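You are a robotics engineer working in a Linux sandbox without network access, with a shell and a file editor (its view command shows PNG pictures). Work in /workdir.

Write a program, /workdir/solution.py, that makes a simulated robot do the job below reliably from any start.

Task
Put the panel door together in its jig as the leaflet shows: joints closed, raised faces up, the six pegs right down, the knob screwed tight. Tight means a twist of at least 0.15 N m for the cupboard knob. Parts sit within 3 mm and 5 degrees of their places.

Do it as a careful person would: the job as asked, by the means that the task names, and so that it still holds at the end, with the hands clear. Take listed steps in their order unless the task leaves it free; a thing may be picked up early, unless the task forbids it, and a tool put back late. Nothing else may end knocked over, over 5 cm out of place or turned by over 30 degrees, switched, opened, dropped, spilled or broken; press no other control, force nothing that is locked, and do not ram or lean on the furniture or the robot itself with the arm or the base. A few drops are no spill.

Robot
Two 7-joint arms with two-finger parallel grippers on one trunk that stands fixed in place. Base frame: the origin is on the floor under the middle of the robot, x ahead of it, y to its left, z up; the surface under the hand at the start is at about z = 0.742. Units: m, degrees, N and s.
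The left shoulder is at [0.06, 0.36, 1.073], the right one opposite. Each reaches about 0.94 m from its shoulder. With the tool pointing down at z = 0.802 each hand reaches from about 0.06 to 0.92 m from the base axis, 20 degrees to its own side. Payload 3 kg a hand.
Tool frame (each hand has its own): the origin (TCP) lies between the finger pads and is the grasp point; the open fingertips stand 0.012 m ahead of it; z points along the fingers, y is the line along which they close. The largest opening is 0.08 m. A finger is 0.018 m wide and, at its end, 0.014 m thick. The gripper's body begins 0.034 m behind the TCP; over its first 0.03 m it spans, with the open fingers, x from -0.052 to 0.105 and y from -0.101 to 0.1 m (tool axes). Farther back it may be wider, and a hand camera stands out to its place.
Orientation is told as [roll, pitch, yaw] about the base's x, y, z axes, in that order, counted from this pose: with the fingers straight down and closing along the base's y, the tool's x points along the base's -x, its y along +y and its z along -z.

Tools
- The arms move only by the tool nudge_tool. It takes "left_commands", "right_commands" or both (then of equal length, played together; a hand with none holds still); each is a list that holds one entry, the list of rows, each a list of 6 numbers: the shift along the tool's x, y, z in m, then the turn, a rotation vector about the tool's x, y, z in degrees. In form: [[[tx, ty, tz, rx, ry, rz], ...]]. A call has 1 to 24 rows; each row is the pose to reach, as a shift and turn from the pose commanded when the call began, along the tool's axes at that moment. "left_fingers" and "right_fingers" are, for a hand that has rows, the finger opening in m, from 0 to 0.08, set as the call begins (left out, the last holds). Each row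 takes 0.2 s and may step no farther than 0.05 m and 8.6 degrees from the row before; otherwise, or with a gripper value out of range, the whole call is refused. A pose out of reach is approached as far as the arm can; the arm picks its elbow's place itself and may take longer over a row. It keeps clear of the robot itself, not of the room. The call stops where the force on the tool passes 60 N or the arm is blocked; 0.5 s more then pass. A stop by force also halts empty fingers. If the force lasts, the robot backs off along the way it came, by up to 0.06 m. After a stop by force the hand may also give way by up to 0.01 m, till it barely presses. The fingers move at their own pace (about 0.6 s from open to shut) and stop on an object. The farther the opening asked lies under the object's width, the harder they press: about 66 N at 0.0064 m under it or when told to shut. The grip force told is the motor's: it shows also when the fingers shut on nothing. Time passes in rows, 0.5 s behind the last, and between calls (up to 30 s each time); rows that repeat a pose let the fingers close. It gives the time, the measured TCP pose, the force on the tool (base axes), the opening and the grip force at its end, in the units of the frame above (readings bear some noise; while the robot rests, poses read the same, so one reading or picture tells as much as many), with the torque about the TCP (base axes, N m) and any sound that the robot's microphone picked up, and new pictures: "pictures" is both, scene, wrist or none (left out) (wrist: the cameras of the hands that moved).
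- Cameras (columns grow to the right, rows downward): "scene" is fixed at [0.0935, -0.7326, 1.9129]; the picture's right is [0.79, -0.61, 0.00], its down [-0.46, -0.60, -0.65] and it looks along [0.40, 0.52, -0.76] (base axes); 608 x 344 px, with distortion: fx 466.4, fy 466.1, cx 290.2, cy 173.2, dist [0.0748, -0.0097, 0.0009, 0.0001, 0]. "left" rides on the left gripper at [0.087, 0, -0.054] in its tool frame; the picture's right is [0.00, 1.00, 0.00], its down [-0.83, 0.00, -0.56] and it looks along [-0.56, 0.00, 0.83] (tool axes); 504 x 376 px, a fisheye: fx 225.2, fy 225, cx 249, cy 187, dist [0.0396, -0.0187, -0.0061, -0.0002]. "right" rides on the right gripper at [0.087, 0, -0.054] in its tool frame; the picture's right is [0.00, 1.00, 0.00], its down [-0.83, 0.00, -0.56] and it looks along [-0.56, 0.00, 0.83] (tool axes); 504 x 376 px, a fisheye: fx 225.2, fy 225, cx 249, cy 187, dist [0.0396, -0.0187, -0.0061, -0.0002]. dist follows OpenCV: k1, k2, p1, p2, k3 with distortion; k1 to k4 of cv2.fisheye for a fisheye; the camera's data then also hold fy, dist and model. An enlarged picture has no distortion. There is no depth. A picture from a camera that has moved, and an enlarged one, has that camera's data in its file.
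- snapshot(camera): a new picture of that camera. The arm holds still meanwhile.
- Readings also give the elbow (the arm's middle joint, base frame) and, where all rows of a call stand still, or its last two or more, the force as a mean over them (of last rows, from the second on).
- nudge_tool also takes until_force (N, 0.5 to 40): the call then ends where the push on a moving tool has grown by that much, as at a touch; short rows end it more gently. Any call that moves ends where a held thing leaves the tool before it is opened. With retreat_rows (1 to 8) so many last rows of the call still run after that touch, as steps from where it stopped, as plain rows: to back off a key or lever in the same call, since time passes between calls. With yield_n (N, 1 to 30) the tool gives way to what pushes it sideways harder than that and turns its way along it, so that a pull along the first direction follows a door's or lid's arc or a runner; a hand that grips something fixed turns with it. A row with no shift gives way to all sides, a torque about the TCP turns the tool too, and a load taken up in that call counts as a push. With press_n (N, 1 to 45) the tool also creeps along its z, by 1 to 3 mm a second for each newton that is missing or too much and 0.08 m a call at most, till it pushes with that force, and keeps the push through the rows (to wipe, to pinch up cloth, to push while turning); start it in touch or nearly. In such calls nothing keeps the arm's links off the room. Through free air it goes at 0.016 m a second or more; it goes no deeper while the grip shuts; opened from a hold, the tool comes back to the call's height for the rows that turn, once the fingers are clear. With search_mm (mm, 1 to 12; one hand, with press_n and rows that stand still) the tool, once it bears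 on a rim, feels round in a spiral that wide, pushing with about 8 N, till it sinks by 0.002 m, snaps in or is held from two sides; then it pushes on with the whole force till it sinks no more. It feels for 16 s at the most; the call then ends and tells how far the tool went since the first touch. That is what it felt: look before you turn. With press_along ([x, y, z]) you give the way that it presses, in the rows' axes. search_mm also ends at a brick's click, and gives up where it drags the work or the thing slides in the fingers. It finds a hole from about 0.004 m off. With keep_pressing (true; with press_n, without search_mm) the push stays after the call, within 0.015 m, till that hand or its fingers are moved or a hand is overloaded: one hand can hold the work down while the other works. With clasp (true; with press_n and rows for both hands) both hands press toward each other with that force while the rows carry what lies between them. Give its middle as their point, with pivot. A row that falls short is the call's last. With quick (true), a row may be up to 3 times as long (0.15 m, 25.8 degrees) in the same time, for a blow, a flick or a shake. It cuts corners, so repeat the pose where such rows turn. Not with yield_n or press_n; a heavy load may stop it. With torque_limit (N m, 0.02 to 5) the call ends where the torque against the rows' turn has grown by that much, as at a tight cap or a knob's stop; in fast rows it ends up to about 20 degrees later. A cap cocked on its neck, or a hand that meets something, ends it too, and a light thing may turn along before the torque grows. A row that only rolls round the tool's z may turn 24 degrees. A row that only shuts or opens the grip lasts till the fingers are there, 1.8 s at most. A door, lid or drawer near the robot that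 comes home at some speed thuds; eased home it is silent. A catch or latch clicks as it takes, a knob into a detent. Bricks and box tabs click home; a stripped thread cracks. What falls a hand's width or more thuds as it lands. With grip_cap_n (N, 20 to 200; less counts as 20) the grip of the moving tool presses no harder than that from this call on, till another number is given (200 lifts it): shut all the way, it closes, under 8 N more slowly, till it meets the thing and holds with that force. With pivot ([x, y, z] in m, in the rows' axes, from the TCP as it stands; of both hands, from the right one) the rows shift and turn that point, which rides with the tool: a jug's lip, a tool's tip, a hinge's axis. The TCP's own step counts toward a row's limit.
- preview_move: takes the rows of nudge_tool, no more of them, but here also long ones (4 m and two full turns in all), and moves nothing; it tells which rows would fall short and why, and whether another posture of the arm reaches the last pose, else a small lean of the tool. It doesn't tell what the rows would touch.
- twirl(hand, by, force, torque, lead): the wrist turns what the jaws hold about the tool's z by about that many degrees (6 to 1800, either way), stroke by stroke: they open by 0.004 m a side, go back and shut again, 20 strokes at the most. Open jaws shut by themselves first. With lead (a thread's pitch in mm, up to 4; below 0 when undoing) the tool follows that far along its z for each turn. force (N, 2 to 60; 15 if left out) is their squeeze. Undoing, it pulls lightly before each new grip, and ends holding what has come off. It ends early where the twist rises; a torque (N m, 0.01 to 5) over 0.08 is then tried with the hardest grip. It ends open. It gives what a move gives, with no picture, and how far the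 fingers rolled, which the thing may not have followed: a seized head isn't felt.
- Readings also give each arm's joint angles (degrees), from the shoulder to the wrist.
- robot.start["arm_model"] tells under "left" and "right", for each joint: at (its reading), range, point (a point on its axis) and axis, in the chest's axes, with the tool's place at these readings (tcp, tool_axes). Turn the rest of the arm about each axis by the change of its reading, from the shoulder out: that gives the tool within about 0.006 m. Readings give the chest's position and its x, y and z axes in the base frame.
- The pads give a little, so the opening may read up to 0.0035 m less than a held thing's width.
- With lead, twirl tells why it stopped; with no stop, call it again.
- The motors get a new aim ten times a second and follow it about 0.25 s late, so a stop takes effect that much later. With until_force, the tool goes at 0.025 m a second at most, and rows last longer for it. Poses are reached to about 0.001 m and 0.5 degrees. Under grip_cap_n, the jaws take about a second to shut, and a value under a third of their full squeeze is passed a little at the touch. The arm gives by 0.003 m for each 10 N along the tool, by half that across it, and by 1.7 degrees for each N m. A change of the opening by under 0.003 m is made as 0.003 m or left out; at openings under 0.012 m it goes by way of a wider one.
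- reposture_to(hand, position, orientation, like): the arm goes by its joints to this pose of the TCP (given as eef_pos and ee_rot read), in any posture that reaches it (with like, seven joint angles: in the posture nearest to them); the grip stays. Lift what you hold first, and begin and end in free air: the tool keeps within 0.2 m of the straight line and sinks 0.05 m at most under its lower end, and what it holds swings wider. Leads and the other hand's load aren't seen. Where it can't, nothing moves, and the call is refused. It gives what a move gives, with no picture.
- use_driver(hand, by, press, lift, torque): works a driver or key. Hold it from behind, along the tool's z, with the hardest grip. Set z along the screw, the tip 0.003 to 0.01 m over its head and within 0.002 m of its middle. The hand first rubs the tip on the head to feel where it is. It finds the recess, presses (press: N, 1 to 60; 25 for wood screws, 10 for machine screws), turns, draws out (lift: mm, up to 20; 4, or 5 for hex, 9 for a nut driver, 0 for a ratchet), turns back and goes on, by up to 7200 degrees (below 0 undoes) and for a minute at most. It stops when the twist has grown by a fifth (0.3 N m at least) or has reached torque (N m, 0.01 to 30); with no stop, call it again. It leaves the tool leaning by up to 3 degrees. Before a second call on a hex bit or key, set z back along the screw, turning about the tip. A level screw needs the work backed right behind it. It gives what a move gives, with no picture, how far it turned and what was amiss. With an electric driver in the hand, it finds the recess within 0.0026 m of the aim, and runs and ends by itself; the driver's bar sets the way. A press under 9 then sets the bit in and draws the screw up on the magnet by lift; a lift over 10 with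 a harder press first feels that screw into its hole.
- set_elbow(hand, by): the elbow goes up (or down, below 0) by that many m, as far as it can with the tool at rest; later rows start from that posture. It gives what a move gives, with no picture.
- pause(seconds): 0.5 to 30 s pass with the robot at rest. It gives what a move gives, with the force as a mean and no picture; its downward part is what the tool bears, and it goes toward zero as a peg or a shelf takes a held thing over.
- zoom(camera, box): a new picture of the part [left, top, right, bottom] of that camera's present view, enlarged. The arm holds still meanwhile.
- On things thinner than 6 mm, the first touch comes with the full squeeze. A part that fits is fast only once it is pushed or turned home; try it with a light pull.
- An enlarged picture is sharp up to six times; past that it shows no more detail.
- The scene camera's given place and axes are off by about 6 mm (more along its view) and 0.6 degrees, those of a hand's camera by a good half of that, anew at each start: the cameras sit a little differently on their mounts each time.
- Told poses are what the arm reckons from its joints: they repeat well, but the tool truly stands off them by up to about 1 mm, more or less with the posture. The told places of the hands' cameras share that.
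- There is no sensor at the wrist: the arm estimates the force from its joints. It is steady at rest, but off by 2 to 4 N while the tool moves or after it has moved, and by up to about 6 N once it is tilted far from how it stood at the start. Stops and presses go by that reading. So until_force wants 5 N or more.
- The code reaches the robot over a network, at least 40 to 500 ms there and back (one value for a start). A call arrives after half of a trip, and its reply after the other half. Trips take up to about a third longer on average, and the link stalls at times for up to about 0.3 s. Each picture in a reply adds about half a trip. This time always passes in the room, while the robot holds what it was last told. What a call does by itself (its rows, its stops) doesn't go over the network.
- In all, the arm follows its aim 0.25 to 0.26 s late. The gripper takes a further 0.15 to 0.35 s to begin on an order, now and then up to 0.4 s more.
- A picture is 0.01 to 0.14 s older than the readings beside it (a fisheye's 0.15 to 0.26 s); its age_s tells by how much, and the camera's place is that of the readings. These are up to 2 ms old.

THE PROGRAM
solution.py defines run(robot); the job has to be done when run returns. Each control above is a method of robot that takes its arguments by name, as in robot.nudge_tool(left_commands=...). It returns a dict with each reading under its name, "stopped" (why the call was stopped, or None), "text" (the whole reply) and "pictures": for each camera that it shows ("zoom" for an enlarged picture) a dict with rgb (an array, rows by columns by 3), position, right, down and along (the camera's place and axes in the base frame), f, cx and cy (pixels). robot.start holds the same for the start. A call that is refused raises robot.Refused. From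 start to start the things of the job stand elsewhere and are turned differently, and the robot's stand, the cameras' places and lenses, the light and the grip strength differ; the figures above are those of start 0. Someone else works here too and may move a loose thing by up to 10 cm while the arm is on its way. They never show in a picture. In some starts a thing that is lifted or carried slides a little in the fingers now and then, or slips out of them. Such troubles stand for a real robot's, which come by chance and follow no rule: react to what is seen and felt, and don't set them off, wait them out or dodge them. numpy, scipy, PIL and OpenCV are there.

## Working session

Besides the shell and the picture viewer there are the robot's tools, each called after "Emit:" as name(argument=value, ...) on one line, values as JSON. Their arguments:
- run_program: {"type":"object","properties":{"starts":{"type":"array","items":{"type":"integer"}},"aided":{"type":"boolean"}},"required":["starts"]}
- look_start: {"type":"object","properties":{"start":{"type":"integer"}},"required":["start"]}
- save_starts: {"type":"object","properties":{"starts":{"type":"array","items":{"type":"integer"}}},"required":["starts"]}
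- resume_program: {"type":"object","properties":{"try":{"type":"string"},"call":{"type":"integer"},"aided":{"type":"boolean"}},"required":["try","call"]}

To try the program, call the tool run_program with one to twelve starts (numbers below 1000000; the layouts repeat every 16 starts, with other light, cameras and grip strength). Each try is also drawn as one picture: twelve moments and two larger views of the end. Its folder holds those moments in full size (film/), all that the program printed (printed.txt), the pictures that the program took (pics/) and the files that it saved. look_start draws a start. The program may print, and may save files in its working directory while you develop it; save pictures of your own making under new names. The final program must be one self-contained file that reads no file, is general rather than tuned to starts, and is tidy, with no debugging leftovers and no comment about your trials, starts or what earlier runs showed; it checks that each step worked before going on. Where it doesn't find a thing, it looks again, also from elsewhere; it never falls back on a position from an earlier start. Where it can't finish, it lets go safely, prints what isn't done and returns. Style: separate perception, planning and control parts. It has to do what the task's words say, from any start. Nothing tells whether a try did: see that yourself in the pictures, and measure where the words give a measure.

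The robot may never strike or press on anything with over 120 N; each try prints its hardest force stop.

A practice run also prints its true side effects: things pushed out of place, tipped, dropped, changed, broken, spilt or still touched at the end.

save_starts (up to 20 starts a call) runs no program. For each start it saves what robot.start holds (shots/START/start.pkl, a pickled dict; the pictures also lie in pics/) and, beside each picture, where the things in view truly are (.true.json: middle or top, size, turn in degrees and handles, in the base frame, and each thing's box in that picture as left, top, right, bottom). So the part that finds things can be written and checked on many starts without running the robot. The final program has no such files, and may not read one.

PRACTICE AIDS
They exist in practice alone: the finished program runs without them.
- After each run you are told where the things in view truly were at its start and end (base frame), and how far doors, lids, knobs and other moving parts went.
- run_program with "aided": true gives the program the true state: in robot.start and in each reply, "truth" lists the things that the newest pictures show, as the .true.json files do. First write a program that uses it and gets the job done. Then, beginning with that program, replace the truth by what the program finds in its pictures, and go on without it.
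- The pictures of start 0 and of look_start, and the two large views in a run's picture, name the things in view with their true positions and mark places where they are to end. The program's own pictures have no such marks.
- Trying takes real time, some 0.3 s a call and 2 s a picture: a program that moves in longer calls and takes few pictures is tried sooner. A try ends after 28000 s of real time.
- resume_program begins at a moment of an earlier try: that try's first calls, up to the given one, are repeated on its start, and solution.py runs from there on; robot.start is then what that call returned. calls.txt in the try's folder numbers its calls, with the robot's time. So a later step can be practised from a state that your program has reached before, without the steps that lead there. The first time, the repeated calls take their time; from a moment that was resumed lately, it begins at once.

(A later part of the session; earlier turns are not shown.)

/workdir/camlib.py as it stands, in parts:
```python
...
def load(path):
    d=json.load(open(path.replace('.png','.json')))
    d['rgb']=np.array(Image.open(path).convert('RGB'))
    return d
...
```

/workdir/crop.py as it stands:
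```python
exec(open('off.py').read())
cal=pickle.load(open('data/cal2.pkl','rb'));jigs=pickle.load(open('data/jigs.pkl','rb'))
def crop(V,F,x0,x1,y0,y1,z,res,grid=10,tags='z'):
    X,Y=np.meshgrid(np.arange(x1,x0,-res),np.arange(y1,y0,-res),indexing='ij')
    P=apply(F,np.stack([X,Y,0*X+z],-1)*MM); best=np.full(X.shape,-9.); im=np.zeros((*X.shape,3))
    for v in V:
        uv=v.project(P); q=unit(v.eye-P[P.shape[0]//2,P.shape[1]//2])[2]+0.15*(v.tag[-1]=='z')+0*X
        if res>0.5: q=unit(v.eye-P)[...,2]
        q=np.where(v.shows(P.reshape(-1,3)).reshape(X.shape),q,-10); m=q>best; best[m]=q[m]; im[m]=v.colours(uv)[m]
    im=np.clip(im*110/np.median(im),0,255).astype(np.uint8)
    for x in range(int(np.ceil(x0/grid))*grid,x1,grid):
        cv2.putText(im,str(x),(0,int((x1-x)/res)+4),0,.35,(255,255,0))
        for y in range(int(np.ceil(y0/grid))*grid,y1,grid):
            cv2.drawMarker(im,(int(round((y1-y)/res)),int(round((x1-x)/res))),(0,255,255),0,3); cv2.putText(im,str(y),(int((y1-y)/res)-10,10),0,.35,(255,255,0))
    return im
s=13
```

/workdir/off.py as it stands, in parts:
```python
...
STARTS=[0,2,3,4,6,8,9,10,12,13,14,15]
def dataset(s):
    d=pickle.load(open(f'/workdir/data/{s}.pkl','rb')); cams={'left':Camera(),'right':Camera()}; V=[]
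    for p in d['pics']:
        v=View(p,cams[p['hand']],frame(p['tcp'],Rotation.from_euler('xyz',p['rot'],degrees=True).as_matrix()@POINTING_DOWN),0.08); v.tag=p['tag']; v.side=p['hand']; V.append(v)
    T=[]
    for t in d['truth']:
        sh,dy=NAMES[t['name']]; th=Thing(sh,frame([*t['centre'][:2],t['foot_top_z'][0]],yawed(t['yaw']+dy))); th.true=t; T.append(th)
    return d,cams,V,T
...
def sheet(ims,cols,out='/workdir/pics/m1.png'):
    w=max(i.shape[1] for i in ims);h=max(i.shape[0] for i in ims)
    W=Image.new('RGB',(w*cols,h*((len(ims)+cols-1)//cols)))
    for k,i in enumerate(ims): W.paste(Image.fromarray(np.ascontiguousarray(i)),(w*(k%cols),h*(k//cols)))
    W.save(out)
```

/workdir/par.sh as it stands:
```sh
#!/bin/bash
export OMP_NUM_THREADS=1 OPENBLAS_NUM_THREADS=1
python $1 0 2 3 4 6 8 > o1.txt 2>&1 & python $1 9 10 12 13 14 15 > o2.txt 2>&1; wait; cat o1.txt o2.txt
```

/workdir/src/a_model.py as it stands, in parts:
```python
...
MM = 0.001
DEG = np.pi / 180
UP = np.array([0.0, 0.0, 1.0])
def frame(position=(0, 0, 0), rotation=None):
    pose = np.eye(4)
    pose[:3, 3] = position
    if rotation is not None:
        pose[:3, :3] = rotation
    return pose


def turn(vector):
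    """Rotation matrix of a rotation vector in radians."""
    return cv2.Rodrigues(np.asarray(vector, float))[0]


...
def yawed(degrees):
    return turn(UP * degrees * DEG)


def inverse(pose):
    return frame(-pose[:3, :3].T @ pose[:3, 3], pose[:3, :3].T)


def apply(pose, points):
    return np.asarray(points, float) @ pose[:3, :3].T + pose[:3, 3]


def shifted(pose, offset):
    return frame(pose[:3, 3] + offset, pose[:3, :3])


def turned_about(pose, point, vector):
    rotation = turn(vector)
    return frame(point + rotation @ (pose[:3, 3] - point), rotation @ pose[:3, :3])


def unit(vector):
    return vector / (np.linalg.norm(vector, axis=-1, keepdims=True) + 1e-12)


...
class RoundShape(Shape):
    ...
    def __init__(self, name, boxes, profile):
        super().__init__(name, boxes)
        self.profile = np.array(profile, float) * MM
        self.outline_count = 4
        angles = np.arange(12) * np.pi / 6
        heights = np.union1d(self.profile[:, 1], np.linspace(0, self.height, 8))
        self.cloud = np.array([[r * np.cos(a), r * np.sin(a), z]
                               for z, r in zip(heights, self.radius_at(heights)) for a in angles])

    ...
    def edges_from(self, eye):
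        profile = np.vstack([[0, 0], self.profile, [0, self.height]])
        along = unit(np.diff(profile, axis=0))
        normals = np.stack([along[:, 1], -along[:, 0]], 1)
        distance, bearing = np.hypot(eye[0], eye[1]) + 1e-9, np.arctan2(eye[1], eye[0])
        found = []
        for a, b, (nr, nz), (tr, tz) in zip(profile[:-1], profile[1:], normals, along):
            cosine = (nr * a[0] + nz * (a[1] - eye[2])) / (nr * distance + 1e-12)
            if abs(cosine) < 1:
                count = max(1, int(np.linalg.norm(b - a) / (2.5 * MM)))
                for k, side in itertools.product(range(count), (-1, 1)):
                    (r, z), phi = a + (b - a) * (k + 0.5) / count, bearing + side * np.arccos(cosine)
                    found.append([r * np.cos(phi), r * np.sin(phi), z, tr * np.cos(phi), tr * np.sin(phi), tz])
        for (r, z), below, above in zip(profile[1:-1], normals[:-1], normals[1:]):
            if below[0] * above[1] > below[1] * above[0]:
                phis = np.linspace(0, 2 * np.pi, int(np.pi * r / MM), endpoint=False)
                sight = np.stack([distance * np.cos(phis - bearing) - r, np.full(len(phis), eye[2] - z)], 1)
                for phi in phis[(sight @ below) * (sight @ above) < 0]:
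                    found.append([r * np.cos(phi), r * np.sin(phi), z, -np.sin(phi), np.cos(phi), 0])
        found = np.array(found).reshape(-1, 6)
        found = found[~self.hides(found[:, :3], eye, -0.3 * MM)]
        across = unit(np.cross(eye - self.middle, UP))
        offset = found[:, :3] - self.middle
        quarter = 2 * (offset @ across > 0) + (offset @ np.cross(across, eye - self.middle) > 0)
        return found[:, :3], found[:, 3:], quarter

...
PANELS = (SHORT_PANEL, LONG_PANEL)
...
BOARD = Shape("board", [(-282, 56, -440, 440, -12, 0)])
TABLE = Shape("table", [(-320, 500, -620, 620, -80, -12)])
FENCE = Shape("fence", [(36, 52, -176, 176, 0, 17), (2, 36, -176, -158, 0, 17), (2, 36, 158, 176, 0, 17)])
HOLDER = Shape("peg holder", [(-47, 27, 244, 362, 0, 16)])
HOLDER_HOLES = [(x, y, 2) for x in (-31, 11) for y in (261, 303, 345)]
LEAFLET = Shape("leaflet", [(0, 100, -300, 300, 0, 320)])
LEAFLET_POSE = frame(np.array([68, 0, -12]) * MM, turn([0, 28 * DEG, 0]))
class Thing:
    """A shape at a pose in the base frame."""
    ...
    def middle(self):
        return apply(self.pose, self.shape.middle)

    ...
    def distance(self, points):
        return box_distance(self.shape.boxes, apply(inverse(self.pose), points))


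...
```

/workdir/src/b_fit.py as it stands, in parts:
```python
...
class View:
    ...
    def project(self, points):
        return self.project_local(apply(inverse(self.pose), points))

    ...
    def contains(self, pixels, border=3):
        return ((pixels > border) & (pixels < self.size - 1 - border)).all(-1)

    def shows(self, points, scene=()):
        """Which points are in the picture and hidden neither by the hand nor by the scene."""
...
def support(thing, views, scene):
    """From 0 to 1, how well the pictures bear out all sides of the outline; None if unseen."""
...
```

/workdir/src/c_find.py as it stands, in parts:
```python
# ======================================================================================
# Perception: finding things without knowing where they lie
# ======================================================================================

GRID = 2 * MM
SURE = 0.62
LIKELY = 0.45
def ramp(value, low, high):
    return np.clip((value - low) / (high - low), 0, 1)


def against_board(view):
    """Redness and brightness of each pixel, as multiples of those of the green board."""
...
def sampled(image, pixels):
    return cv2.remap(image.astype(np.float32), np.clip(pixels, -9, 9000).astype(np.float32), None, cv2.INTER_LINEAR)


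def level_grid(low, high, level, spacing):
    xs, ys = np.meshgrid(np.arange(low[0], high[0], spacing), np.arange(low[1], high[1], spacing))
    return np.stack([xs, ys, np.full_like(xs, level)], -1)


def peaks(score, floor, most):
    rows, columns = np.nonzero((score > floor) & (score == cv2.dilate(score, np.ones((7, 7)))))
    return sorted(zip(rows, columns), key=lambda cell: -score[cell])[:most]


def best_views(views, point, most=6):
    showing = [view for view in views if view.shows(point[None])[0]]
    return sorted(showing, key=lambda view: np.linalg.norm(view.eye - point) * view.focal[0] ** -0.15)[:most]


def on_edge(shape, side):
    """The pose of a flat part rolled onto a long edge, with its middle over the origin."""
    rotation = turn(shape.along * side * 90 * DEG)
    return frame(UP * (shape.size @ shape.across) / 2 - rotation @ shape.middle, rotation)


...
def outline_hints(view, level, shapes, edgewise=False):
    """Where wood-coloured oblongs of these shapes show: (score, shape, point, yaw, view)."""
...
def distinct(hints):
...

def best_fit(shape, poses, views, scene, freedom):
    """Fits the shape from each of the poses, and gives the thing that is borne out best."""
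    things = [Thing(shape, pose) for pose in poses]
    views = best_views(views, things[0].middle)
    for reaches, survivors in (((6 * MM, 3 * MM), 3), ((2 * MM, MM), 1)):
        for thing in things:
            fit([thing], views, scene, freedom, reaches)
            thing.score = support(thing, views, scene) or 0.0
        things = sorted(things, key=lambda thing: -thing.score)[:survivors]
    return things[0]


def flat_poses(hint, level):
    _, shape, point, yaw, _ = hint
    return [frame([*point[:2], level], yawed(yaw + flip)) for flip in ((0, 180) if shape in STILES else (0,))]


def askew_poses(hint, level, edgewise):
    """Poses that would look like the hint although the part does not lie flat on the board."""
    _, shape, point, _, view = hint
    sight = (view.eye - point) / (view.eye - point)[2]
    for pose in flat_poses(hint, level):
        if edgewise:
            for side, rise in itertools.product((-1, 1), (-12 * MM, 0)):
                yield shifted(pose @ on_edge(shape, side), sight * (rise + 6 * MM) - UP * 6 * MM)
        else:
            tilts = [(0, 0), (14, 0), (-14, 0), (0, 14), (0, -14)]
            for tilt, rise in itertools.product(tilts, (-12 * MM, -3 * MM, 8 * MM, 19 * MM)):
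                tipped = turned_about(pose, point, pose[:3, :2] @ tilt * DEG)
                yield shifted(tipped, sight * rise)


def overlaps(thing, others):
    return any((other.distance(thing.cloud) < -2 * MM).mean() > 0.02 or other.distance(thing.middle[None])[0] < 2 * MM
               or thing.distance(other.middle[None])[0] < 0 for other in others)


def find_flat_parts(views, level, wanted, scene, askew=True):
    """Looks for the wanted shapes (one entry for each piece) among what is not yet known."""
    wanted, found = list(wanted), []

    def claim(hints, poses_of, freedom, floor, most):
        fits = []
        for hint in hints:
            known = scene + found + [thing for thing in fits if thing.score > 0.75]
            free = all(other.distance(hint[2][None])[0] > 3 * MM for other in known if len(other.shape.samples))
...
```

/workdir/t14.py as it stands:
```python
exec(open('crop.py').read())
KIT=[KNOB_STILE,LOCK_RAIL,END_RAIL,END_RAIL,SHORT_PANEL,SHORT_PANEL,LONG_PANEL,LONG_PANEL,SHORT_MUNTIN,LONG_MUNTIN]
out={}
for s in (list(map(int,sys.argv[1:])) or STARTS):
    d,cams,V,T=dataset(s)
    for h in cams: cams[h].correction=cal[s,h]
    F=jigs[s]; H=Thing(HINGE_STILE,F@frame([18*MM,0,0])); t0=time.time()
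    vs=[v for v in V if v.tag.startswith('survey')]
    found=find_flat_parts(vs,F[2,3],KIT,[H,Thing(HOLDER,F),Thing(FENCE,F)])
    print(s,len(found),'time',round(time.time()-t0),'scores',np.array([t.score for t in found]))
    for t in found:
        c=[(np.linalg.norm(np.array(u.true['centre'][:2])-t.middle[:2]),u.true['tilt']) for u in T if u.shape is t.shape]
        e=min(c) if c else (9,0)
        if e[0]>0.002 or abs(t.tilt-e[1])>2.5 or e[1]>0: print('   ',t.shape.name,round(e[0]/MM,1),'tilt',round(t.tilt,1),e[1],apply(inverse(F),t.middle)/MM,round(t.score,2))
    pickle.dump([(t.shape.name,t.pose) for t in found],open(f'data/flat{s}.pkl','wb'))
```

View /workdir/pics/m1.png

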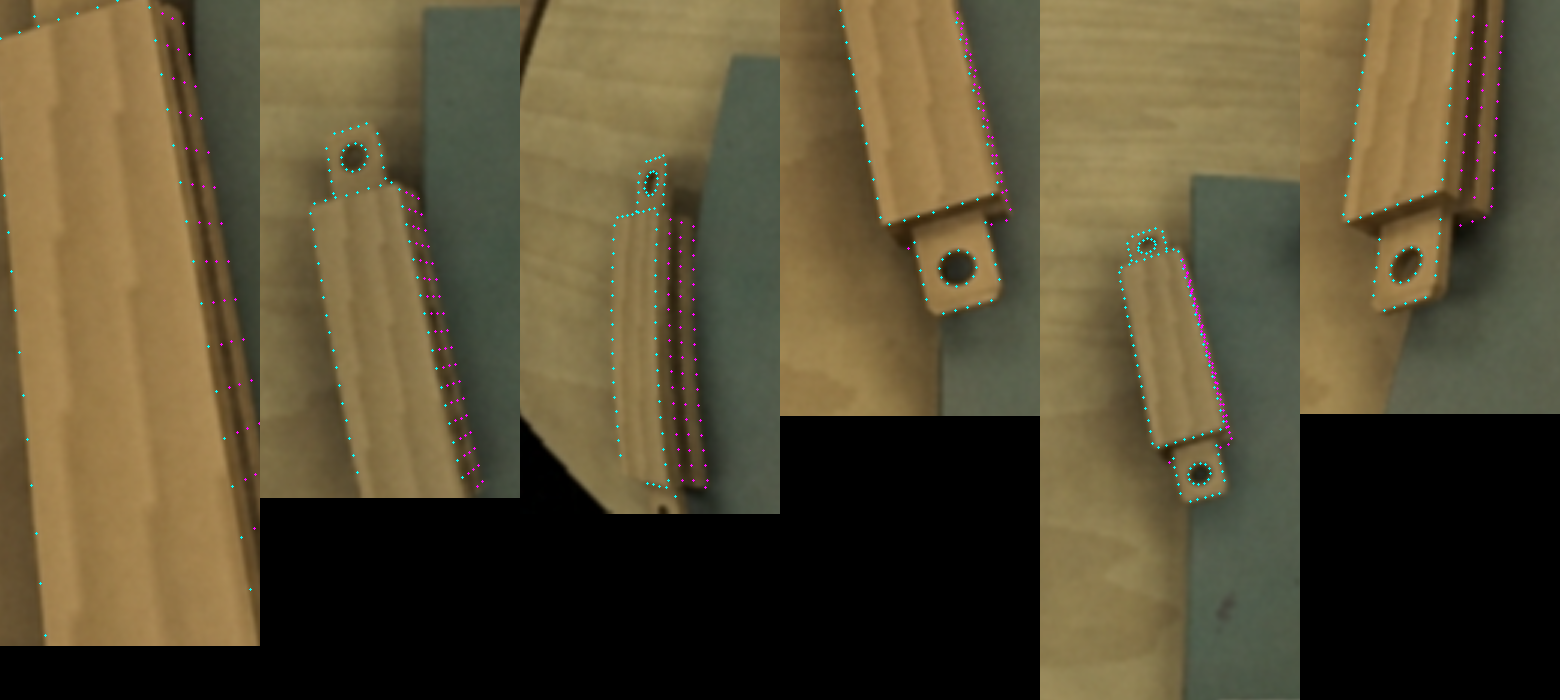

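```bash
cd /workdir && python - <<'E'
s=open('src/c_find.py').read()
a=s.index('def best_fit'); b=s.index('def flat_poses')
s=s[:a]+'''def best_fit(shape, poses, views, scene, freedom):
    """Fits the shape from each of the poses, and gives the thing that is borne out best."""
    poses = list(poses)
    views = best_views(views, apply(poses[0], shape.middle))

    def ranked(starts, reaches):
        things = [Thing(shape, pose) for pose in starts]
        for thing in things:
            fit([thing], views, scene, freedom, reaches)
            thing.score = support(thing, views, scene) or 0.0
        return sorted(things, key=lambda thing: -thing.score)

    rough = ranked(poses, (6 * MM, 3 * MM))[:3]
    if rough[0].score < SURE and shape not in TURNED:
        rough += ranked([rough[0].pose @ frame(shape.along * slide * MM) for slide in (-9, 9)], (5 * MM, 3 * MM))[:1]
    return ranked([thing.pose for thing in rough], (2 * MM, MM))[0]


'''+s[b:]
s+='''def brown_map(view, scene):
    """Per pixel: how much it looks like the dark turned parts, and whether that can be told there."""
    redness, brightness = against_board(view)
    brown = (ramp(redness, 1.12, 1.26) * ramp(brightness, 1.35, 1.05)).astype(np.float32)
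    telling = np.ones(brown.shape, np.float32)
    for thing in scene:
        if len(thing.shape.samples) or thing.shape in TURNED:
            pixels = view.project(thing.cloud)
            pixels = pixels[view.contains(pixels, -60)]
            if len(pixels):
                cv2.fillConvexPoly(telling, cv2.convexHull(np.rint(pixels).astype(np.int32)), 0)
    telling = cv2.erode(telling, np.ones((3, 3)))
    return np.dstack([brown * telling, telling])


def brownness(points, maps):
    """For a two-dimensional array of points, how brown the views show them on average."""
    total = np.zeros((*points.shape[:2], 2))
    for view, image in maps:
        sight = view.eye - points
        weight = view.shows(points.reshape(-1, 3)).reshape(points.shape[:2]) * ramp(unit(sight)[..., 2], 0.4, 0.8)
        total += sampled(image, view.project(points)) * weight[..., None]
    return (total[..., 0] / (total[..., 1] + 0.2)).astype(np.float32)


def on_side(shape):
    """The pose of a turned part lying on its side, with its middle over the origin."""
    rotation = turn([0, (90 if shape is PEG else 72) * DEG, 0])
    return frame(-rotation @ shape.middle - UP * ((shape.cloud - shape.middle) @ rotation[2]).min(), rotation)


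def colour_match(thing, maps):
    """How much browner the inside of the thing shows than the air beside it."""
    local = thing.shape.cloud - thing.shape.middle
    beside = local + unit(local * [1, 1, 0]) * 9 * MM
    inside, outside = brownness(apply(thing.pose, np.array([0.7 * local, beside]) + thing.shape.middle), maps).mean(1)
    return inside - 0.5 * outside


def find_turned_parts(views, region, ground, wanted, scene):
    """Looks for pegs and the knob inside region (low and high corner); ground gives rest heights."""
    maps = [(view, brown_map(view, scene)) for view in views if view.fisheye]
    spots = []
    for height in np.array([-6, 6, 19, 31]) * MM:
        points = level_grid(*region, region[0][2] + height, 3 * MM)
        score = cv2.GaussianBlur(brownness(points, maps), (0, 0), 0.7)
        score += 0.2 * cv2.GaussianBlur(score, (0, 0), 3)
        spots += [(score[cell], points[cell]) for cell in peaks(score, 0.5, 25)]
    fits, tried = [], []
    for _, spot in sorted(spots, key=lambda spot: -spot[0]):
        explained = any(thing.distance(spot[None])[0] < 8 * MM for thing in fits if thing.score > SURE)
        if explained or len(tried) >= 30 or any(np.hypot(*(spot - other)[:2]) < 7 * MM for other in tried):
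            continue
        tried.append(spot)
        foot = frame([*spot[:2], ground(spot)])
        for shape in dict.fromkeys(wanted):
            upright = [shifted(foot, np.array([x, y, 0]) * MM) for x in (-5, 0, 5) for y in (-5, 0, 5)]
            lying = [foot @ frame(rotation=yawed(yaw)) @ frame([slide * MM, 0, 0]) @ on_side(shape)
                     for yaw in range(0, 360, 20) for slide in (-12, -6, 0, 6, 12)]
            for poses, count in ((upright, 1), (lying, 4)):
                near = [pair for pair in maps if pair[0] in best_views([view for view, _ in maps], spot, 4)]
                matches = [colour_match(Thing(shape, pose), near) for pose in poses]
                if max(matches) > 0.35:
                    thing = best_fit(shape, [poses[i] for i in np.argsort(matches)[-count:]], views, scene, FLAT)
                    thing.score = np.sqrt(thing.score * max(colour_match(thing, near), 0))
                    fits.append(thing)
    wanted, found = list(wanted), []
    for thing in sorted(fits, key=lambda thing: -thing.score):
        if thing.score > LIKELY and thing.shape in wanted and not overlaps(thing, found):
            wanted.remove(thing.shape)
            found.append(thing)
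    return found


'''
open('src/c_find.py','w').write(s)
E
cat > t16.py <<'E'
exec(open('crop.py').read())
SH={x.name:x for x in (*STILES,*RAILS,*PANELS,*MUNTINS,*TURNED)}
for s in (list(map(int,sys.argv[1:])) or STARTS):
    d,cams,V,T=dataset(s)
    for h in cams: cams[h].correction=cal[s,h]
    F=jigs[s]; H=Thing(HINGE_STILE,F@frame([18*MM,0,0])); t0=time.time()
    vs=[v for v in V if v.tag.startswith('survey')]
    scene=[H,Thing(HOLDER,F),Thing(FENCE,F)]+[Thing(SH[n],p) for n,p in pickle.load(open(f'data/flat{s}.pkl','rb'))]
    def ground(p):
        q=apply(inverse(F),p)/MM
        if -47<q[0]<27 and 244<q[1]<362: return F[2,3]+2*MM
        return F[2,3] if -282<q[0]<56 and abs(q[1])<440 else F[2,3]-12*MM
    c=apply(F,np.array([[x,y,0] for x in(-310,170) for y in (-580,580)])*MM)
    found=find_turned_parts(vs,(c.min(0),c.max(0)),ground,[PEG]*8+[KNOB]*2,scene)
    print(s,len(found),'time',round(time.time()-t0),'ntrue',sum(u.shape is PEG for u in T))
    o=[]
    for t in found:
        c=[(np.linalg.norm(np.array(u.true['centre'])-t.middle),u.true['tilt']) for u in T if u.shape is t.shape]
        e=min(c) if c else (9,0)
        if e[0]<0.002 and t.tilt<5: o.append(round(float(t.score),2))
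        else: print('   ',t.shape.name,round(e[0]/MM,1),'tilt',round(t.tilt),e[1],(apply(inverse(F),t.middle)/MM).round(),round(t.score,2))
    print('    ok pegs',o)
E
./par.sh t14.py | grep -A3 '^12'; ./par.sh t16.py
```

```text
12 10 time 23 scores [0.94 0.91 0.89 0.86 0.86 0.85 0.84 0.84 0.77 0.54]
    long panel 0.9 tilt 16.1 16 [  26.71 -451.92    5.6 ] 0.77
    end rail 318.0 tilt 63.9 0 [ 81.12  23.6  -14.15] 0.54
13 10 time 23 scores [0.92 0.9  0.89 0.88 0.87 0.86 0.85 0.82 0.8  0.69]
0 3 time 36 ntrue 6
    knob 9000.0 tilt 0 0 [-241. -197.   15.] 0.83
    knob 9000.0 tilt 72 0 [105.  89.   3.] 0.49
    peg 353.1 tilt 90 0 [  94. -103.   -6.] 0.48
    ok pegs []
2 10 time 32 ntrue 6
    knob 9000.0 tilt 0 0 [-192. -130.   14.] 0.85
    peg 219.8 tilt 90 0 [-127.  602.   -9.] 0.69
    peg 265.0 tilt 90 0 [-193.  601.   -8.] 0.69
    peg 206.3 tilt 90 0 [-104.  602.   -9.] 0.6
    peg 172.5 tilt 90 0 [  9. 603. -10.] 0.6
    knob 9000.0 tilt 72 0 [104. 125.   0.] 0.47
    ok pegs [0.9, 0.88, 0.76, 0.7]
3 9 time 35 ntrue 6
    knob 9000.0 tilt 0 0 [-203. -140.   14.] 0.86
    peg 400.2 tilt 90 0 [  99. -128.   -7.] 0.5
    peg 259.3 tilt 0 0 [-288.  225.    9.] 0.47
    peg 343.4 tilt 90 0 [ 96. -70.  -5.] 0.45
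    ok pegs [0.88, 0.86, 0.85, 0.76, 0.72]
4 3 time 37 ntrue 6
    knob 9000.0 tilt 0 0 [-272. -238.   15.] 0.77
    peg 133.5 tilt 90 0 [110. 100.  -8.] 0.49
    peg 296.1 tilt 90 0 [  94. -116.   -5.] 0.48
    ok pegs []
6 6 time 35 ntrue 6
    peg 0.5 tilt 90 90 [-17. 455.  -7.] 0.66
    peg 847.6 tilt 90 0 [  46. -603.  -10.] 0.51
    peg 182.9 tilt 90 0 [123. 119.  -8.] 0.48
    peg 195.0 tilt 90 0 [107.  93.  -8.] 0.47
    peg 137.3 tilt 90 0 [ 74. 142.  -7.] 0.47
    peg 370.9 tilt 90 0 [  94. -102.   -7.] 0.46
    ok pegs []
8 5 time 35 ntrue 6
    knob 9000.0 tilt 0 0 [-269. -214.   15.] 0.75
    peg 444.9 tilt 90 0 [  87. -177.   -5.] 0.53
    peg 388.7 tilt 90 0 [  88. -120.   -7.] 0.52
    peg 860.1 tilt 0 0 [ -38. -600.    9.] 0.48
    knob 9000.0 tilt 72 0 [109.  59.   3.] 0.46
    ok pegs []
9 3 time 30 ntrue 6
    knob 9000.0 tilt 0 0 [-227. -207.   15.] 0.81
    peg 410.9 tilt 90 0 [  89. -141.   -6.] 0.49
    peg 246.0 tilt 90 0 [113.  40.  -8.] 0.45
    ok pegs []
10 8 time 30 ntrue 6
    knob 9000.0 tilt 0 0 [-244. -195.   15.] 0.85
    peg 2.6 tilt 0 0 [-41. 224.  21.] 0.84
    peg 2.2 tilt 0 0 [ 41. 339.  21.] 0.73
    peg 405.1 tilt 90 0 [  94. -157.   -7.] 0.54
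    peg 229.4 tilt 90 0 [114.  58.  -8.] 0.49
    ok pegs [0.7, 0.65, 0.63]
12 6 time 35 ntrue 6
    knob 9000.0 tilt 0 0 [-252. -289.   15.] 0.83
    peg 274.2 tilt 90 0 [ 97. -46.  -4.] 0.53
    peg 148.3 tilt 90 0 [116. 162.  -9.] 0.49
    peg 417.7 tilt 90 0 [-285. -167.   -7.] 0.46
    peg 781.5 tilt 0 0 [ -79. -600.   10.] 0.45
    peg 781.5 tilt 0 0 [ -55. -600.    9.] 0.45
    ok pegs []
13 10 time 37 ntrue 6
    knob 9000.0 tilt 0 0 [-245. -264.   15.] 0.81
    peg 236.3 tilt 90 0 [113. 603. -11.] 0.62
    peg 258.0 tilt 90 0 [157. 603. -11.] 0.62
    peg 215.2 tilt 90 0 [-11. 603. -10.] 0.57
    peg 370.7 tilt 90 0 [  95. -128.   -7.] 0.52
    peg 179.2 tilt 90 0 [113.  99.  -4.] 0.5
    peg 834.8 tilt 90 0 [-103. -603.  -10.] 0.5
    knob 9000.0 tilt 72 0 [102.  86.   7.] 0.45
    ok pegs [0.91, 0.91]
14 8 time 34 ntrue 6
    knob 9000.0 tilt 0 0 [-255. -192.   16.] 0.74
    peg 202.7 tilt 90 0 [ 92. 603. -10.] 0.7
    peg 188.3 tilt 90 0 [ 12. 602. -10.] 0.68
    peg 224.3 tilt 90 0 [140. 602.  -9.] 0.66
    peg 387.7 tilt 90 0 [  94. -117.   -8.] 0.51
    peg 852.7 tilt 0 0 [  31. -599.    8.] 0.49
    peg 192.7 tilt 90 0 [104.  94.  -5.] 0.48
    ok pegs [0.9]
15 9 time 33 ntrue 6
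    knob 9000.0 tilt 0 0 [-248. -192.   16.] 0.87
    peg 1.6 tilt 90 90 [100. 307.  -7.] 0.66
    peg 232.3 tilt 90 0 [-121.  604.  -10.] 0.64
    peg 296.9 tilt 90 0 [-211.  603.   -8.] 0.63
    peg 261.8 tilt 90 0 [-165.  603.   -9.] 0.55
    peg 830.0 tilt 90 0 [  57. -601.  -10.] 0.5
    peg 826.5 tilt 90 0 [ -57. -601.  -10.] 0.48
    peg 189.3 tilt 90 0 [119. 103.  -8.] 0.48
    peg 830.6 tilt 90 0 [-112. -601.   -9.] 0.47
    ok pegs []
```

```bash
cd /workdir && python - <<'E'
s=open('src/a_model.py').read()
s=s.replace('''

# ======================================================================================
# The hand, in its tool frame''','''

class Jig:
    """The board and all that is fixed on and around it. Its own coordinates are millimetres."""

    def __init__(self, pose):
        self.pose = pose
        self.level = pose[2, 3]
        self.inward, self.leftward = pose[:3, 0], pose[:3, 1]
        self.board, self.table, self.holder = Thing(BOARD, pose), Thing(TABLE, pose), Thing(HOLDER, pose)
        self.fixtures = [Thing(FENCE, pose), self.holder, Thing(LEAFLET, pose @ LEAFLET_POSE)]

    def at(self, x, y, z=0.0, yaw=0.0):
        return self.pose @ frame(np.array([x, y, z]) * MM, yawed(yaw))

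    def local(self, points):
        return apply(inverse(self.pose), points) / MM

    def ground(self, point):
        """The height at which a small thing rests here."""
        x, y, _ = self.local(point) * MM
        for shape, height in ((HOLDER, HOLDER_HOLES[0][2] * MM), (BOARD, 0.0)):
            if (np.abs([x, y] - shape.middle[:2]) < shape.size[:2] / 2).all():
                return self.level + height
        return self.level + TABLE.height

    def open_ground(self, points):
        """Whether a loose thing can lie at these points: on the table and not under the leaflet."""
        x, y, _ = np.moveaxis(self.local(points), -1, 0)
        return (x > -300) & (np.abs(y) < 580) & (x < np.where(np.abs(y) < 240, 70, 220))


# ======================================================================================
# The hand, in its tool frame''')
open('src/a_model.py','w').write(s)
s=open('src/c_find.py').read()
a=s.index('def find_flat_parts'); b=s.index('def brown_map')
s=s[:a]+'''def find_plain_parts(views, level, shapes):
    """All flat-lying parts of these shapes, where the board's level is known only roughly."""
    hints = distinct(hint for view in views if view.fisheye for hint in outline_hints(view, level + 15 * MM, shapes))
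    found = []
    for hint in hints[:30]:
        if all(thing.distance(hint[2][None])[0] > 15 * MM for thing in found):
            thing = best_fit(hint[1], flat_poses(hint, level), views, [], LEVEL)
            if thing.score > SURE:
                found.append(thing)
    return found


def find_flat_parts(views, jig, wanted, scene):
    """Looks for the wanted shapes (one entry for each piece) among what is not yet known."""
    wanted, found = list(wanted), []

    def hints_at(height, edgewise):
        shapes = [shape for shape in dict.fromkeys(wanted) if not (edgewise and shape in PANELS)]
        return distinct(hint for view in views if view.fisheye and shapes
                        for hint in outline_hints(view, jig.level + height, shapes, edgewise)
                        if jig.open_ground(hint[2]))

    def claim(hints, poses_of, freedom, floor, most):
        fits = []
        for hint in hints:
            known = scene + found + [thing for thing in fits if thing.score > 0.75]
            free = all(other.distance(hint[2][None])[0] > 3 * MM for other in known)
            if free and hint[1] in wanted and len(fits) < most:
                fits.append(best_fit(hint[1], poses_of(hint, jig.level), views, scene + found, freedom))
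        for thing in sorted(fits, key=lambda thing: -thing.score):
            if thing.score > floor and thing.shape in wanted and not overlaps(thing, scene + found):
                wanted.remove(thing.shape)
                found.append(thing)

    lying = hints_at(15 * MM, False)
    claim(lying, flat_poses, FLAT, SURE, 60)
    claim(lying, askew_poses, FREE, SURE, 8)
    claim(hints_at(30 * MM, True), edgewise_poses, FREE, (SURE + LIKELY) / 2, 8)
    claim(lying, askew_poses, FREE, LIKELY, 12)
    return found


'''+s[b:]
a=s.index('def askew_poses'); b=s.index('def overlaps')
s=s[:a]+'''def askew_poses(hint, level):
    """Poses that would look like the hint although the part leans on an edge or on another part."""
    _, _, point, _, view = hint
    sight = (view.eye - point) / (view.eye - point)[2]
    return [shifted(turned_about(pose, point, pose[:3, :2] @ tilt * DEG), sight * rise * MM)
            for pose in flat_poses(hint, level) for rise in (-12, -3, 8, 19)
            for tilt in ((0, 0), (14, 0), (-14, 0), (0, 14), (0, -14))]


def edgewise_poses(hint, level):
    _, shape, point, _, view = hint
    sight = (view.eye - point) / (view.eye - point)[2]
    return [shifted(pose @ on_edge(shape, side), (sight * (rise + 6) - UP * 6) * MM)
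            for pose in flat_poses(hint, level) for side in (-1, 1) for rise in (-12, 0)]


'''+s[b:]
a=s.index('def find_turned_parts')
s=s[:a]+'''def brown_spots(maps, jig):
    """Small brown places on which the views agree, the most marked first."""
    spots = []
    for height in np.array([-6, 6, 19, 31]) * MM:
        points = apply(jig.pose, level_grid(*TABLE.boxes[0].T, height, 3 * MM)[:, :190])
        brown = brownness(points, maps)
        sharp, soft, wide = (cv2.GaussianBlur(brown, (0, 0), spread) for spread in (0.7, 3, 9))
        score = (sharp + 0.3 * soft - 0.8 * wide) * jig.open_ground(points).astype(np.float32)
        spots += [(score[cell], points[cell]) for cell in peaks(score, 0.4, 25)]
    kept = []
    for _, spot in sorted(spots, key=lambda spot: -spot[0]):
        if all(np.hypot(*(spot - other)[:2]) > 7 * MM for other in kept):
            kept.append(spot)
    return kept[:30]


def find_turned_parts(views, jig, wanted, scene):
    """Looks for the wanted pegs and the knob, standing or lying, among what is not yet known."""
    wanted, found, doubtful = list(wanted), [], []

    def claim(fits, floor):
        for thing in sorted(fits, key=lambda thing: -thing.score):
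            if thing.score > floor and thing.shape in wanted and not overlaps(thing, found):
                wanted.remove(thing.shape)
                found.append(thing)

    maps = {view: brown_map(view, scene) for view in views if view.fisheye and wanted}
    for spot in brown_spots(maps, jig):
        if any(thing.distance(spot[None])[0] < 8 * MM for thing in found):
            continue
        near = {view: maps[view] for view in best_views(maps, spot, 4)}
        foot = frame([*spot[:2], jig.ground(spot)])
        for shape in dict.fromkeys(wanted):
            upright = [shifted(foot, np.array([x, y, 0]) * MM) for x in (-5, 0, 5) for y in (-5, 0, 5)]
            lying = [foot @ frame(rotation=yawed(yaw)) @ frame([slide * MM, 0, 0]) @ on_side(shape)
                     for yaw in range(0, 360, 20) for slide in (-12, -6, 0, 6, 12)]
            for poses, count in ((upright, 1), (lying, 4)):
                matches = [colour_match(Thing(shape, pose), near) for pose in poses]
                if max(matches) > 0.35:
                    thing = best_fit(shape, [poses[i] for i in np.argsort(matches)[-count:]], views, scene, FLAT)
                    thing.score = np.sqrt(thing.score * max(colour_match(thing, near), 0))
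                    doubtful.append(thing)
        claim(doubtful, SURE)
    claim(doubtful, LIKELY)
    return found


'''
s=s.replace('for view, image in maps:','for view, image in maps.items():')
open('src/c_find.py','w').write(s)
s=open('t14.py').read()
s=s.replace("F[2,3],KIT,[H,Thing(HOLDER,F),Thing(FENCE,F)]","Jig(F),KIT,[H]+Jig(F).fixtures")
open('t14.py','w').write(s)
s=open('t16.py').read()
s=s.replace("(c.min(0),c.max(0)),ground,","Jig(F),").replace("[H,Thing(HOLDER,F),Thing(FENCE,F)]","[H]+Jig(F).fixtures")
open('t16.py','w').write(s)
E
./par.sh t14.py ; ./par.sh t16.py
```

```text
0 10 time 14 scores [0.94 0.93 0.89 0.89 0.88 0.87 0.86 0.85 0.85 0.82]
2 9 time 15 scores [0.93 0.92 0.9  0.89 0.86 0.84 0.83 0.81 0.77]
    end rail 0.4 tilt 12.8 12 [-199.3   447.69    8.04] 0.77
3 10 time 11 scores [0.95 0.92 0.9  0.89 0.88 0.88 0.87 0.85 0.83 0.82]
4 10 time 17 scores [0.92 0.91 0.91 0.9  0.9  0.9  0.87 0.84 0.82 0.79]
    long panel 0.3 tilt 10.0 10 [-105.04 -456.52    6.58] 0.79
6 10 time 13 scores [0.92 0.91 0.9  0.88 0.87 0.85 0.83 0.79 0.79 0.67]
8 10 time 14 scores [0.93 0.92 0.9  0.9  0.89 0.87 0.82 0.75 0.72 0.65]
9 10 time 13 scores [0.93 0.93 0.93 0.89 0.83 0.83 0.83 0.81 0.77 0.7 ]
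    long muntin 0.3 tilt 12.6 14 [-237.78 -443.42    9.16] 0.7
10 10 time 14 scores [0.92 0.91 0.91 0.9  0.88 0.82 0.79 0.73 0.7  0.69]
12 10 time 18 scores [0.94 0.91 0.89 0.86 0.86 0.85 0.84 0.84 0.77 0.71]
    long panel 0.9 tilt 16.1 16 [  26.71 -451.92    5.6 ] 0.77
    end rail 1.0 tilt 19.0 18 [-81.86 450.9    6.27] 0.71
13 10 time 25 scores [0.92 0.9  0.89 0.88 0.87 0.86 0.85 0.82 0.8  0.69]
    end rail 1.2 tilt 93.1 90 [ 16.94 469.36   5.07] 0.69
14 9 time 23 scores [0.92 0.92 0.91 0.91 0.88 0.87 0.81 0.8  0.77]
15 10 time 15 scores [0.93 0.91 0.91 0.91 0.9  0.9  0.78 0.73 0.66 0.78]
    long panel 1.3 tilt 14.5 15 [  61.48 -383.21    8.17] 0.78
0 6 time 35 ntrue 6
    knob 9000.0 tilt 0 0 [-241. -197.   15.] 0.83
    ok pegs [0.89, 0.89, 0.78, 0.85, 0.8]
2 7 time 29 ntrue 6
    knob 9000.0 tilt 0 0 [-192. -130.   14.] 0.85
    ok pegs [0.9, 0.88, 0.76, 0.7, 0.77, 0.75]
3 9 time 34 ntrue 6
    knob 9000.0 tilt 0 0 [-203. -140.   14.] 0.86
    peg 259.3 tilt 0 0 [-288.  225.    9.] 0.47
    peg 273.3 tilt 0 0 [-298.  203.    8.] 0.47
    ok pegs [0.86, 0.88, 0.76, 0.85, 0.74, 0.72]
4 7 time 22 ntrue 6
    knob 9000.0 tilt 0 0 [-272. -238.   15.] 0.77
    peg 2.2 tilt 0 0 [ 11. 345.  21.] 0.74
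    peg 389.5 tilt 90 0 [-295. -157.   -7.] 0.56
    ok pegs [0.9, 0.76, 0.88, 0.75]
6 6 time 27 ntrue 6
    knob 9000.0 tilt 0 0 [-282. -335.   15.] 0.73
    peg 0.5 tilt 90 90 [-17. 455.  -7.] 0.66
    peg 241.6 tilt 90 0 [-285.  180.    5.] 0.68
    peg 253.5 tilt 90 0 [-291.  163.   -7.] 0.62
    peg 538.6 tilt 90 0 [-291. -243.   -7.] 0.61
    ok pegs [0.85]
8 7 time 31 ntrue 6
    knob 9000.0 tilt 0 0 [-269. -214.   15.] 0.75
    peg 731.4 tilt 90 0 [-123. -465.   -7.] 0.52
    ok pegs [0.82, 0.75, 0.78, 0.79, 0.73]
9 7 time 28 ntrue 6
    knob 9000.0 tilt 0 0 [-227. -207.   15.] 0.81
    ok pegs [0.73, 0.78, 0.69, 0.68, 0.66, 0.66]
10 7 time 29 ntrue 6
    knob 9000.0 tilt 0 0 [-244. -195.   15.] 0.85
    peg 2.6 tilt 0 0 [-41. 224.  21.] 0.84
    peg 2.2 tilt 0 0 [ 41. 339.  21.] 0.73
    ok pegs [0.71, 0.66, 0.65, 0.61]
12 5 time 35 ntrue 6
    knob 9000.0 tilt 0 0 [-252. -289.   15.] 0.83
    peg 417.0 tilt 90 0 [-285. -166.   -6.] 0.47
    ok pegs [0.89, 0.81, 0.75]
13 9 time 33 ntrue 6
    knob 9000.0 tilt 0 0 [-245. -264.   15.] 0.81
    peg 58.0 tilt 90 0 [ 27. 444.   0.] 0.5
    peg 74.2 tilt 90 0 [ 22. 456. -16.] 0.45
    ok pegs [0.91, 0.91, 0.76, 0.77, 0.78, 0.77]
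14 8 time 18 ntrue 6
    knob 9000.0 tilt 0 0 [-256. -192.   16.] 0.71
    peg 591.3 tilt 90 0 [-243. -317.    4.] 0.51
    ok pegs [0.9, 0.91, 0.91, 0.76, 0.8, 0.75]
15 9 time 34 ntrue 6
    knob 9000.0 tilt 0 0 [-248. -192.   16.] 0.87
    peg 0.5 tilt 90 90 [102. 308.  -7.] 0.72
    peg 200.3 tilt 0 0 [-203.  447.    8.] 0.53
    peg 691.8 tilt 0 0 [-286. -416.    8.] 0.45
    ok pegs [0.88, 0.76, 0.75, 0.88, 0.72]
```

```bash
cd /workdir && cat > t17.py <<'E'
exec(open('crop.py').read())
ims=[]
for s in (6,12,4,0):
    d,cams,V,T=dataset(s)
    for h in cams: cams[h].correction=cal[s,h]
    J=Jig(jigs[s]); c=J.at(-10,303,20)[:3,3]
    vs=best_views([v for v in V if v.tag=='survey'],c,4)
    for v in (vs[0],vs[3]):
        r,b=against_board(v); u=v.project(c).astype(int); sl=np.s_[max(u[1]-55,0):u[1]+55,max(u[0]-85,0):u[0]+85]
        f=lambda im: cv2.resize(im[sl].clip(0,255).astype(np.uint8),None,fx=1.6,fy=1.6,interpolation=cv2.INTER_CUBIC)[::-1,::-1]
        g=lambda a: f(np.dstack([a]*3)*255)
        ims+=[f(v.rgb*1.3),g(ramp(r,1,1.4)),g(brown_map(v,[])[...,0])]
sheet(ims,6)
E
python t17.py
```

```text
(no output)
```

View /workdir/pics/m1.png

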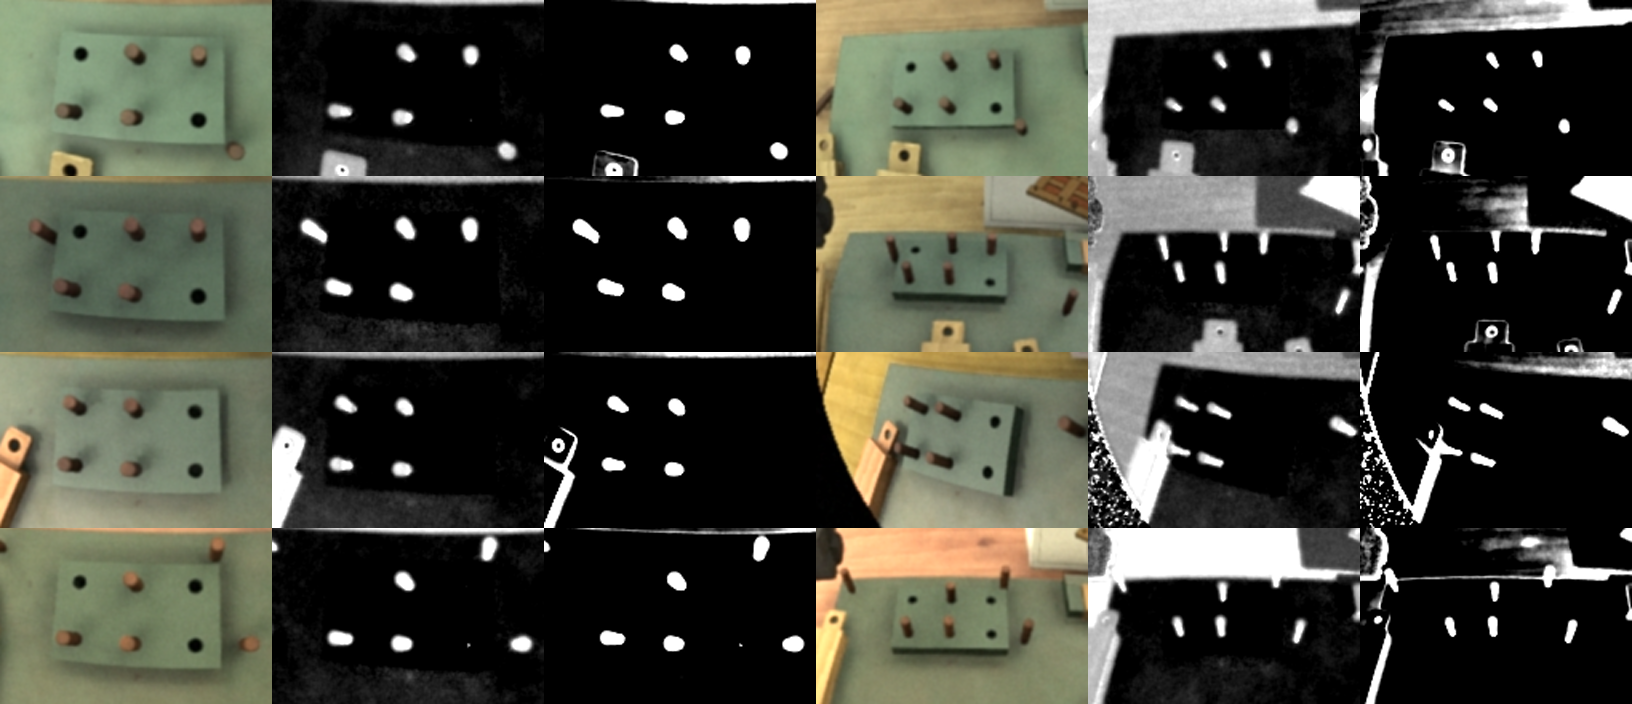

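```bash
cd /workdir && python - <<'E'
s=open('src/a_model.py').read()
s=s.replace("self.outline_count = 4","self.outline_count = 8")
s=s.replace("return found[:, :3], found[:, 3:], quarter","return found[:, :3], found[:, 3:], quarter + 4 * (found[:, 5] == 0)")
s=s.replace("(0, 100, -300, 300, 0, 320)","(0, 100, -280, 280, 0, 320)")
open('src/a_model.py','w').write(s)
s=open('src/c_find.py').read()
s=s.replace('''def brown_map(view, scene):''','''def brown_map(view, level, scene):''')
s=s.replace('''    brown = (ramp(redness, 1.12, 1.26) * ramp(brightness, 1.35, 1.05)).astype(np.float32)
''','''    window = 1 + 2 * int(30 * MM * view.focal[0] / (view.eye[2] - level))
    red_around, bright_around = (cv2.medianBlur(np.clip(80 * image, 1, 255).astype(np.uint8), window) / 80
                                 for image in (redness, brightness))
    dark = np.where(red_around > 1.15, ramp(brightness / bright_around, 0.85, 0.65), ramp(brightness, 1.4, 1.1))
    brown = (ramp(redness, 1.12, 1.26) * dark).astype(np.float32)
''')
s=s.replace("brown_map(view, scene) for","brown_map(view, jig.level, scene) for")
a=s.index('def brown_spots'); b=s.index('def find_turned')
s=s[:a]+'''def brown_spots(maps, jig):
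    """Small brown places on which the views agree, from the highest down."""
    given = []
    for height, floor in ((31, 0.5), (19, 0.5), (6, 0.4), (-6, 0.4)):
        points = apply(jig.pose, level_grid((-0.31, -0.6), (0.23, 0.6), height * MM, 3 * MM))
        brown = brownness(points, maps)
        sharp, soft, wide = (cv2.GaussianBlur(brown, (0, 0), spread) for spread in (0.7, 3, 9))
        score = (sharp + 0.3 * soft - 0.8 * wide) * jig.open_ground(points).astype(np.float32)
        for cell in peaks(score, floor, 25):
            if all(np.hypot(*(points[cell] - other)[:2]) > 7 * MM for other in given):
                given.append(points[cell])
                yield points[cell]


'''+s[b:]
s=s.replace('''        claim(doubtful, SURE)
''','''        claim(doubtful, SURE)
        if not wanted:
            break
''')
open('src/c_find.py','w').write(s)
E
sed -i 's/e\[0\]<0.002 and/e[0]<0.003 and/' t16.py; python t14.py 2 ; ./par.sh t16.py
```

```text
2 10 time 12 scores [0.93 0.92 0.9  0.89 0.86 0.84 0.83 0.83 0.81 0.77]
    end rail 0.4 tilt 12.8 12 [-199.3   447.69    8.04] 0.77
0 7 time 67 ntrue 6
    knob 9000.0 tilt 0 0 [-241. -197.   15.] 0.83
    ok pegs [0.88, 0.84, 0.81, 0.79, 0.78, 0.87]
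2 7 time 35 ntrue 6
    knob 9000.0 tilt 0 0 [-192. -130.   14.] 0.85
    ok pegs [0.9, 0.78, 0.88, 0.73, 0.77, 0.76]
3 7 time 50 ntrue 6
    knob 9000.0 tilt 0 0 [-203. -140.   14.] 0.86
    ok pegs [0.84, 0.87, 0.7, 0.76, 0.86, 0.74]
4 7 time 37 ntrue 6
    knob 9000.0 tilt 0 0 [-272. -238.   15.] 0.64
    ok pegs [0.78, 0.9, 0.76, 0.87, 0.77, 0.77]
6 9 time 46 ntrue 6
    knob 9000.0 tilt 0 0 [-282. -335.   15.] 0.64
    peg 0.5 tilt 90 90 [-17. 455.  -7.] 0.73
    peg 548.3 tilt 90 0 [-292. -254.   -7.] 0.53
    peg 244.3 tilt 90 0 [-285.  171.    5.] 0.52
    ok pegs [0.74, 0.76, 0.85, 0.76, 0.74]
8 9 time 36 ntrue 6
    knob 9000.0 tilt 0 0 [-269. -214.   15.] 0.61
    peg 728.5 tilt 90 0 [-123. -462.   -6.] 0.5
    peg 309.6 tilt 90 0 [ 68. -43.  -7.] 0.45
    ok pegs [0.75, 0.77, 0.77, 0.8, 0.77, 0.79]
9 7 time 54 ntrue 6
    knob 9000.0 tilt 0 0 [-227. -207.   15.] 0.8
    ok pegs [0.7, 0.7, 0.76, 0.67, 0.66, 0.67]
10 7 time 15 ntrue 6
    knob 9000.0 tilt 0 0 [-244. -195.   15.] 0.85
    ok pegs [0.82, 0.71, 0.66, 0.72, 0.67, 0.65]
12 7 time 59 ntrue 6
    knob 9000.0 tilt 0 0 [-252. -289.   15.] 0.82
    ok pegs [0.88, 0.8, 0.77, 0.76, 0.75, 0.74]
13 7 time 46 ntrue 6
    knob 9000.0 tilt 0 0 [-245. -264.   15.] 0.81
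    ok pegs [0.9, 0.79, 0.79, 0.9, 0.79, 0.78]
14 7 time 15 ntrue 6
    knob 9000.0 tilt 0 0 [-255. -192.   16.] 0.55
    ok pegs [0.89, 0.91, 0.8, 0.79, 0.9, 0.77]
15 8 time 41 ntrue 6
    knob 9000.0 tilt 0 0 [-248. -192.   16.] 0.87
    peg 0.9 tilt 90 90 [102. 308.  -7.] 0.83
    peg 200.8 tilt 0 0 [-202.  449.    8.] 0.5
    ok pegs [0.88, 0.88, 0.78, 0.75, 0.75]
```

```bash
cd /workdir && python - <<'E'
import pickle
d=pickle.load(open('shots/0/start.pkl','rb'))
print([k for k in d]); print(d['arm_model']['left']); print({k:(v if k!='rgb' else 0) for k,v in d['pictures']['left'].items()})
E
grep -rh -i "preview" runs/*/printed.txt runs/*/calls.txt | cut -c1-400 | head -8; grep -rh -i "reach" runs/*/printed.txt | cut -c1-400 | head -5
```

```text
['stopped', 'text', 'time_s', 'left_eef_pos', 'left_ee_rot', 'left_wrist_force', 'left_torque', 'left_gripper_width', 'left_finger_force', 'left_joint angles', 'left_elbow', 'right_eef_pos', 'right_ee_rot', 'right_wrist_force', 'right_torque', 'right_gripper_width', 'right_finger_force', 'right_joint angles', 'right_elbow', 'chest position', 'chest axes', 'pictures', 'arm_model']
{'at': [-4.0, -16.33, -0.38, 145.54, -0.18, 50.77, -4.26], 'range': [[-164.0, 164.0], [-99.0, 99.0], [-164.0, 164.0], [6.0, 174.0], [-164.0, 164.0], [-33.0, 179.0], [-209.0, 119.0]], 'point': [[0.06, 0.36, 0.0], [0.06, 0.36, 0.0], [-0.0286, 0.3538, 0.3032], [0.0503, 0.3599, 0.3264], [0.399, 0.3861, 0.1476], [0.399, 0.3861, 0.1476], [0.4868, 0.3927, 0.0407]], 'axis': [[0.0, 0.0, -1.0], [-0.0697, 0.9976, 0.0], [0.2805, 0.0196, -0.9597], [-0.076, 0.9971, -0.0018], [-0.7727, -0.0577, 0.6321], [-0.074, 0.9973, 0.0006], [-0.0004, -0.0006, 1.0]], 'slides': [False, False, False, False, False, False, False], 'tcp': [0.4868, 0.3928, -0.0593], 'tool_axes':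 [[-1.0, 0.0003, -0.0004], [0.0003, 1.0, 0.0006], [0.0004, 0.0006, -1.0]]}
{'position': array([0.3995, 0.3941, 1.0669]), 'right': array([-2.e-04,  1.e+00,  8.e-04]), 'down': array([ 8.263e-01, -3.000e-04,  5.632e-01]), 'along': array([ 5.632e-01,  8.000e-04, -8.263e-01]), 'f': 225.2, 'cx': 249.0, 'cy': 187.0, 'fy': 225.0, 'dist': array([ 0.0396, -0.0187, -0.0061, -0.0002]), 'model': 'fisheye', 'age_s': 0.233, 'rgb': 0}
right hand out of reach, approached as far as the arm can: row 4 (row 4: the arm is stretched; short by 0.012 m and 2.0 degrees)
SHORT right (array([ 0.76438712, -0.11916567,  0.88273979]), array([ 0.       , 20.       , 18.8758764])) 0.007157622949495214 None ['right hand out of reach, approached as far as the arm can: row 5 (row 5: the arm is stretched; short by 0.006 m and 2.0 degrees)']
```

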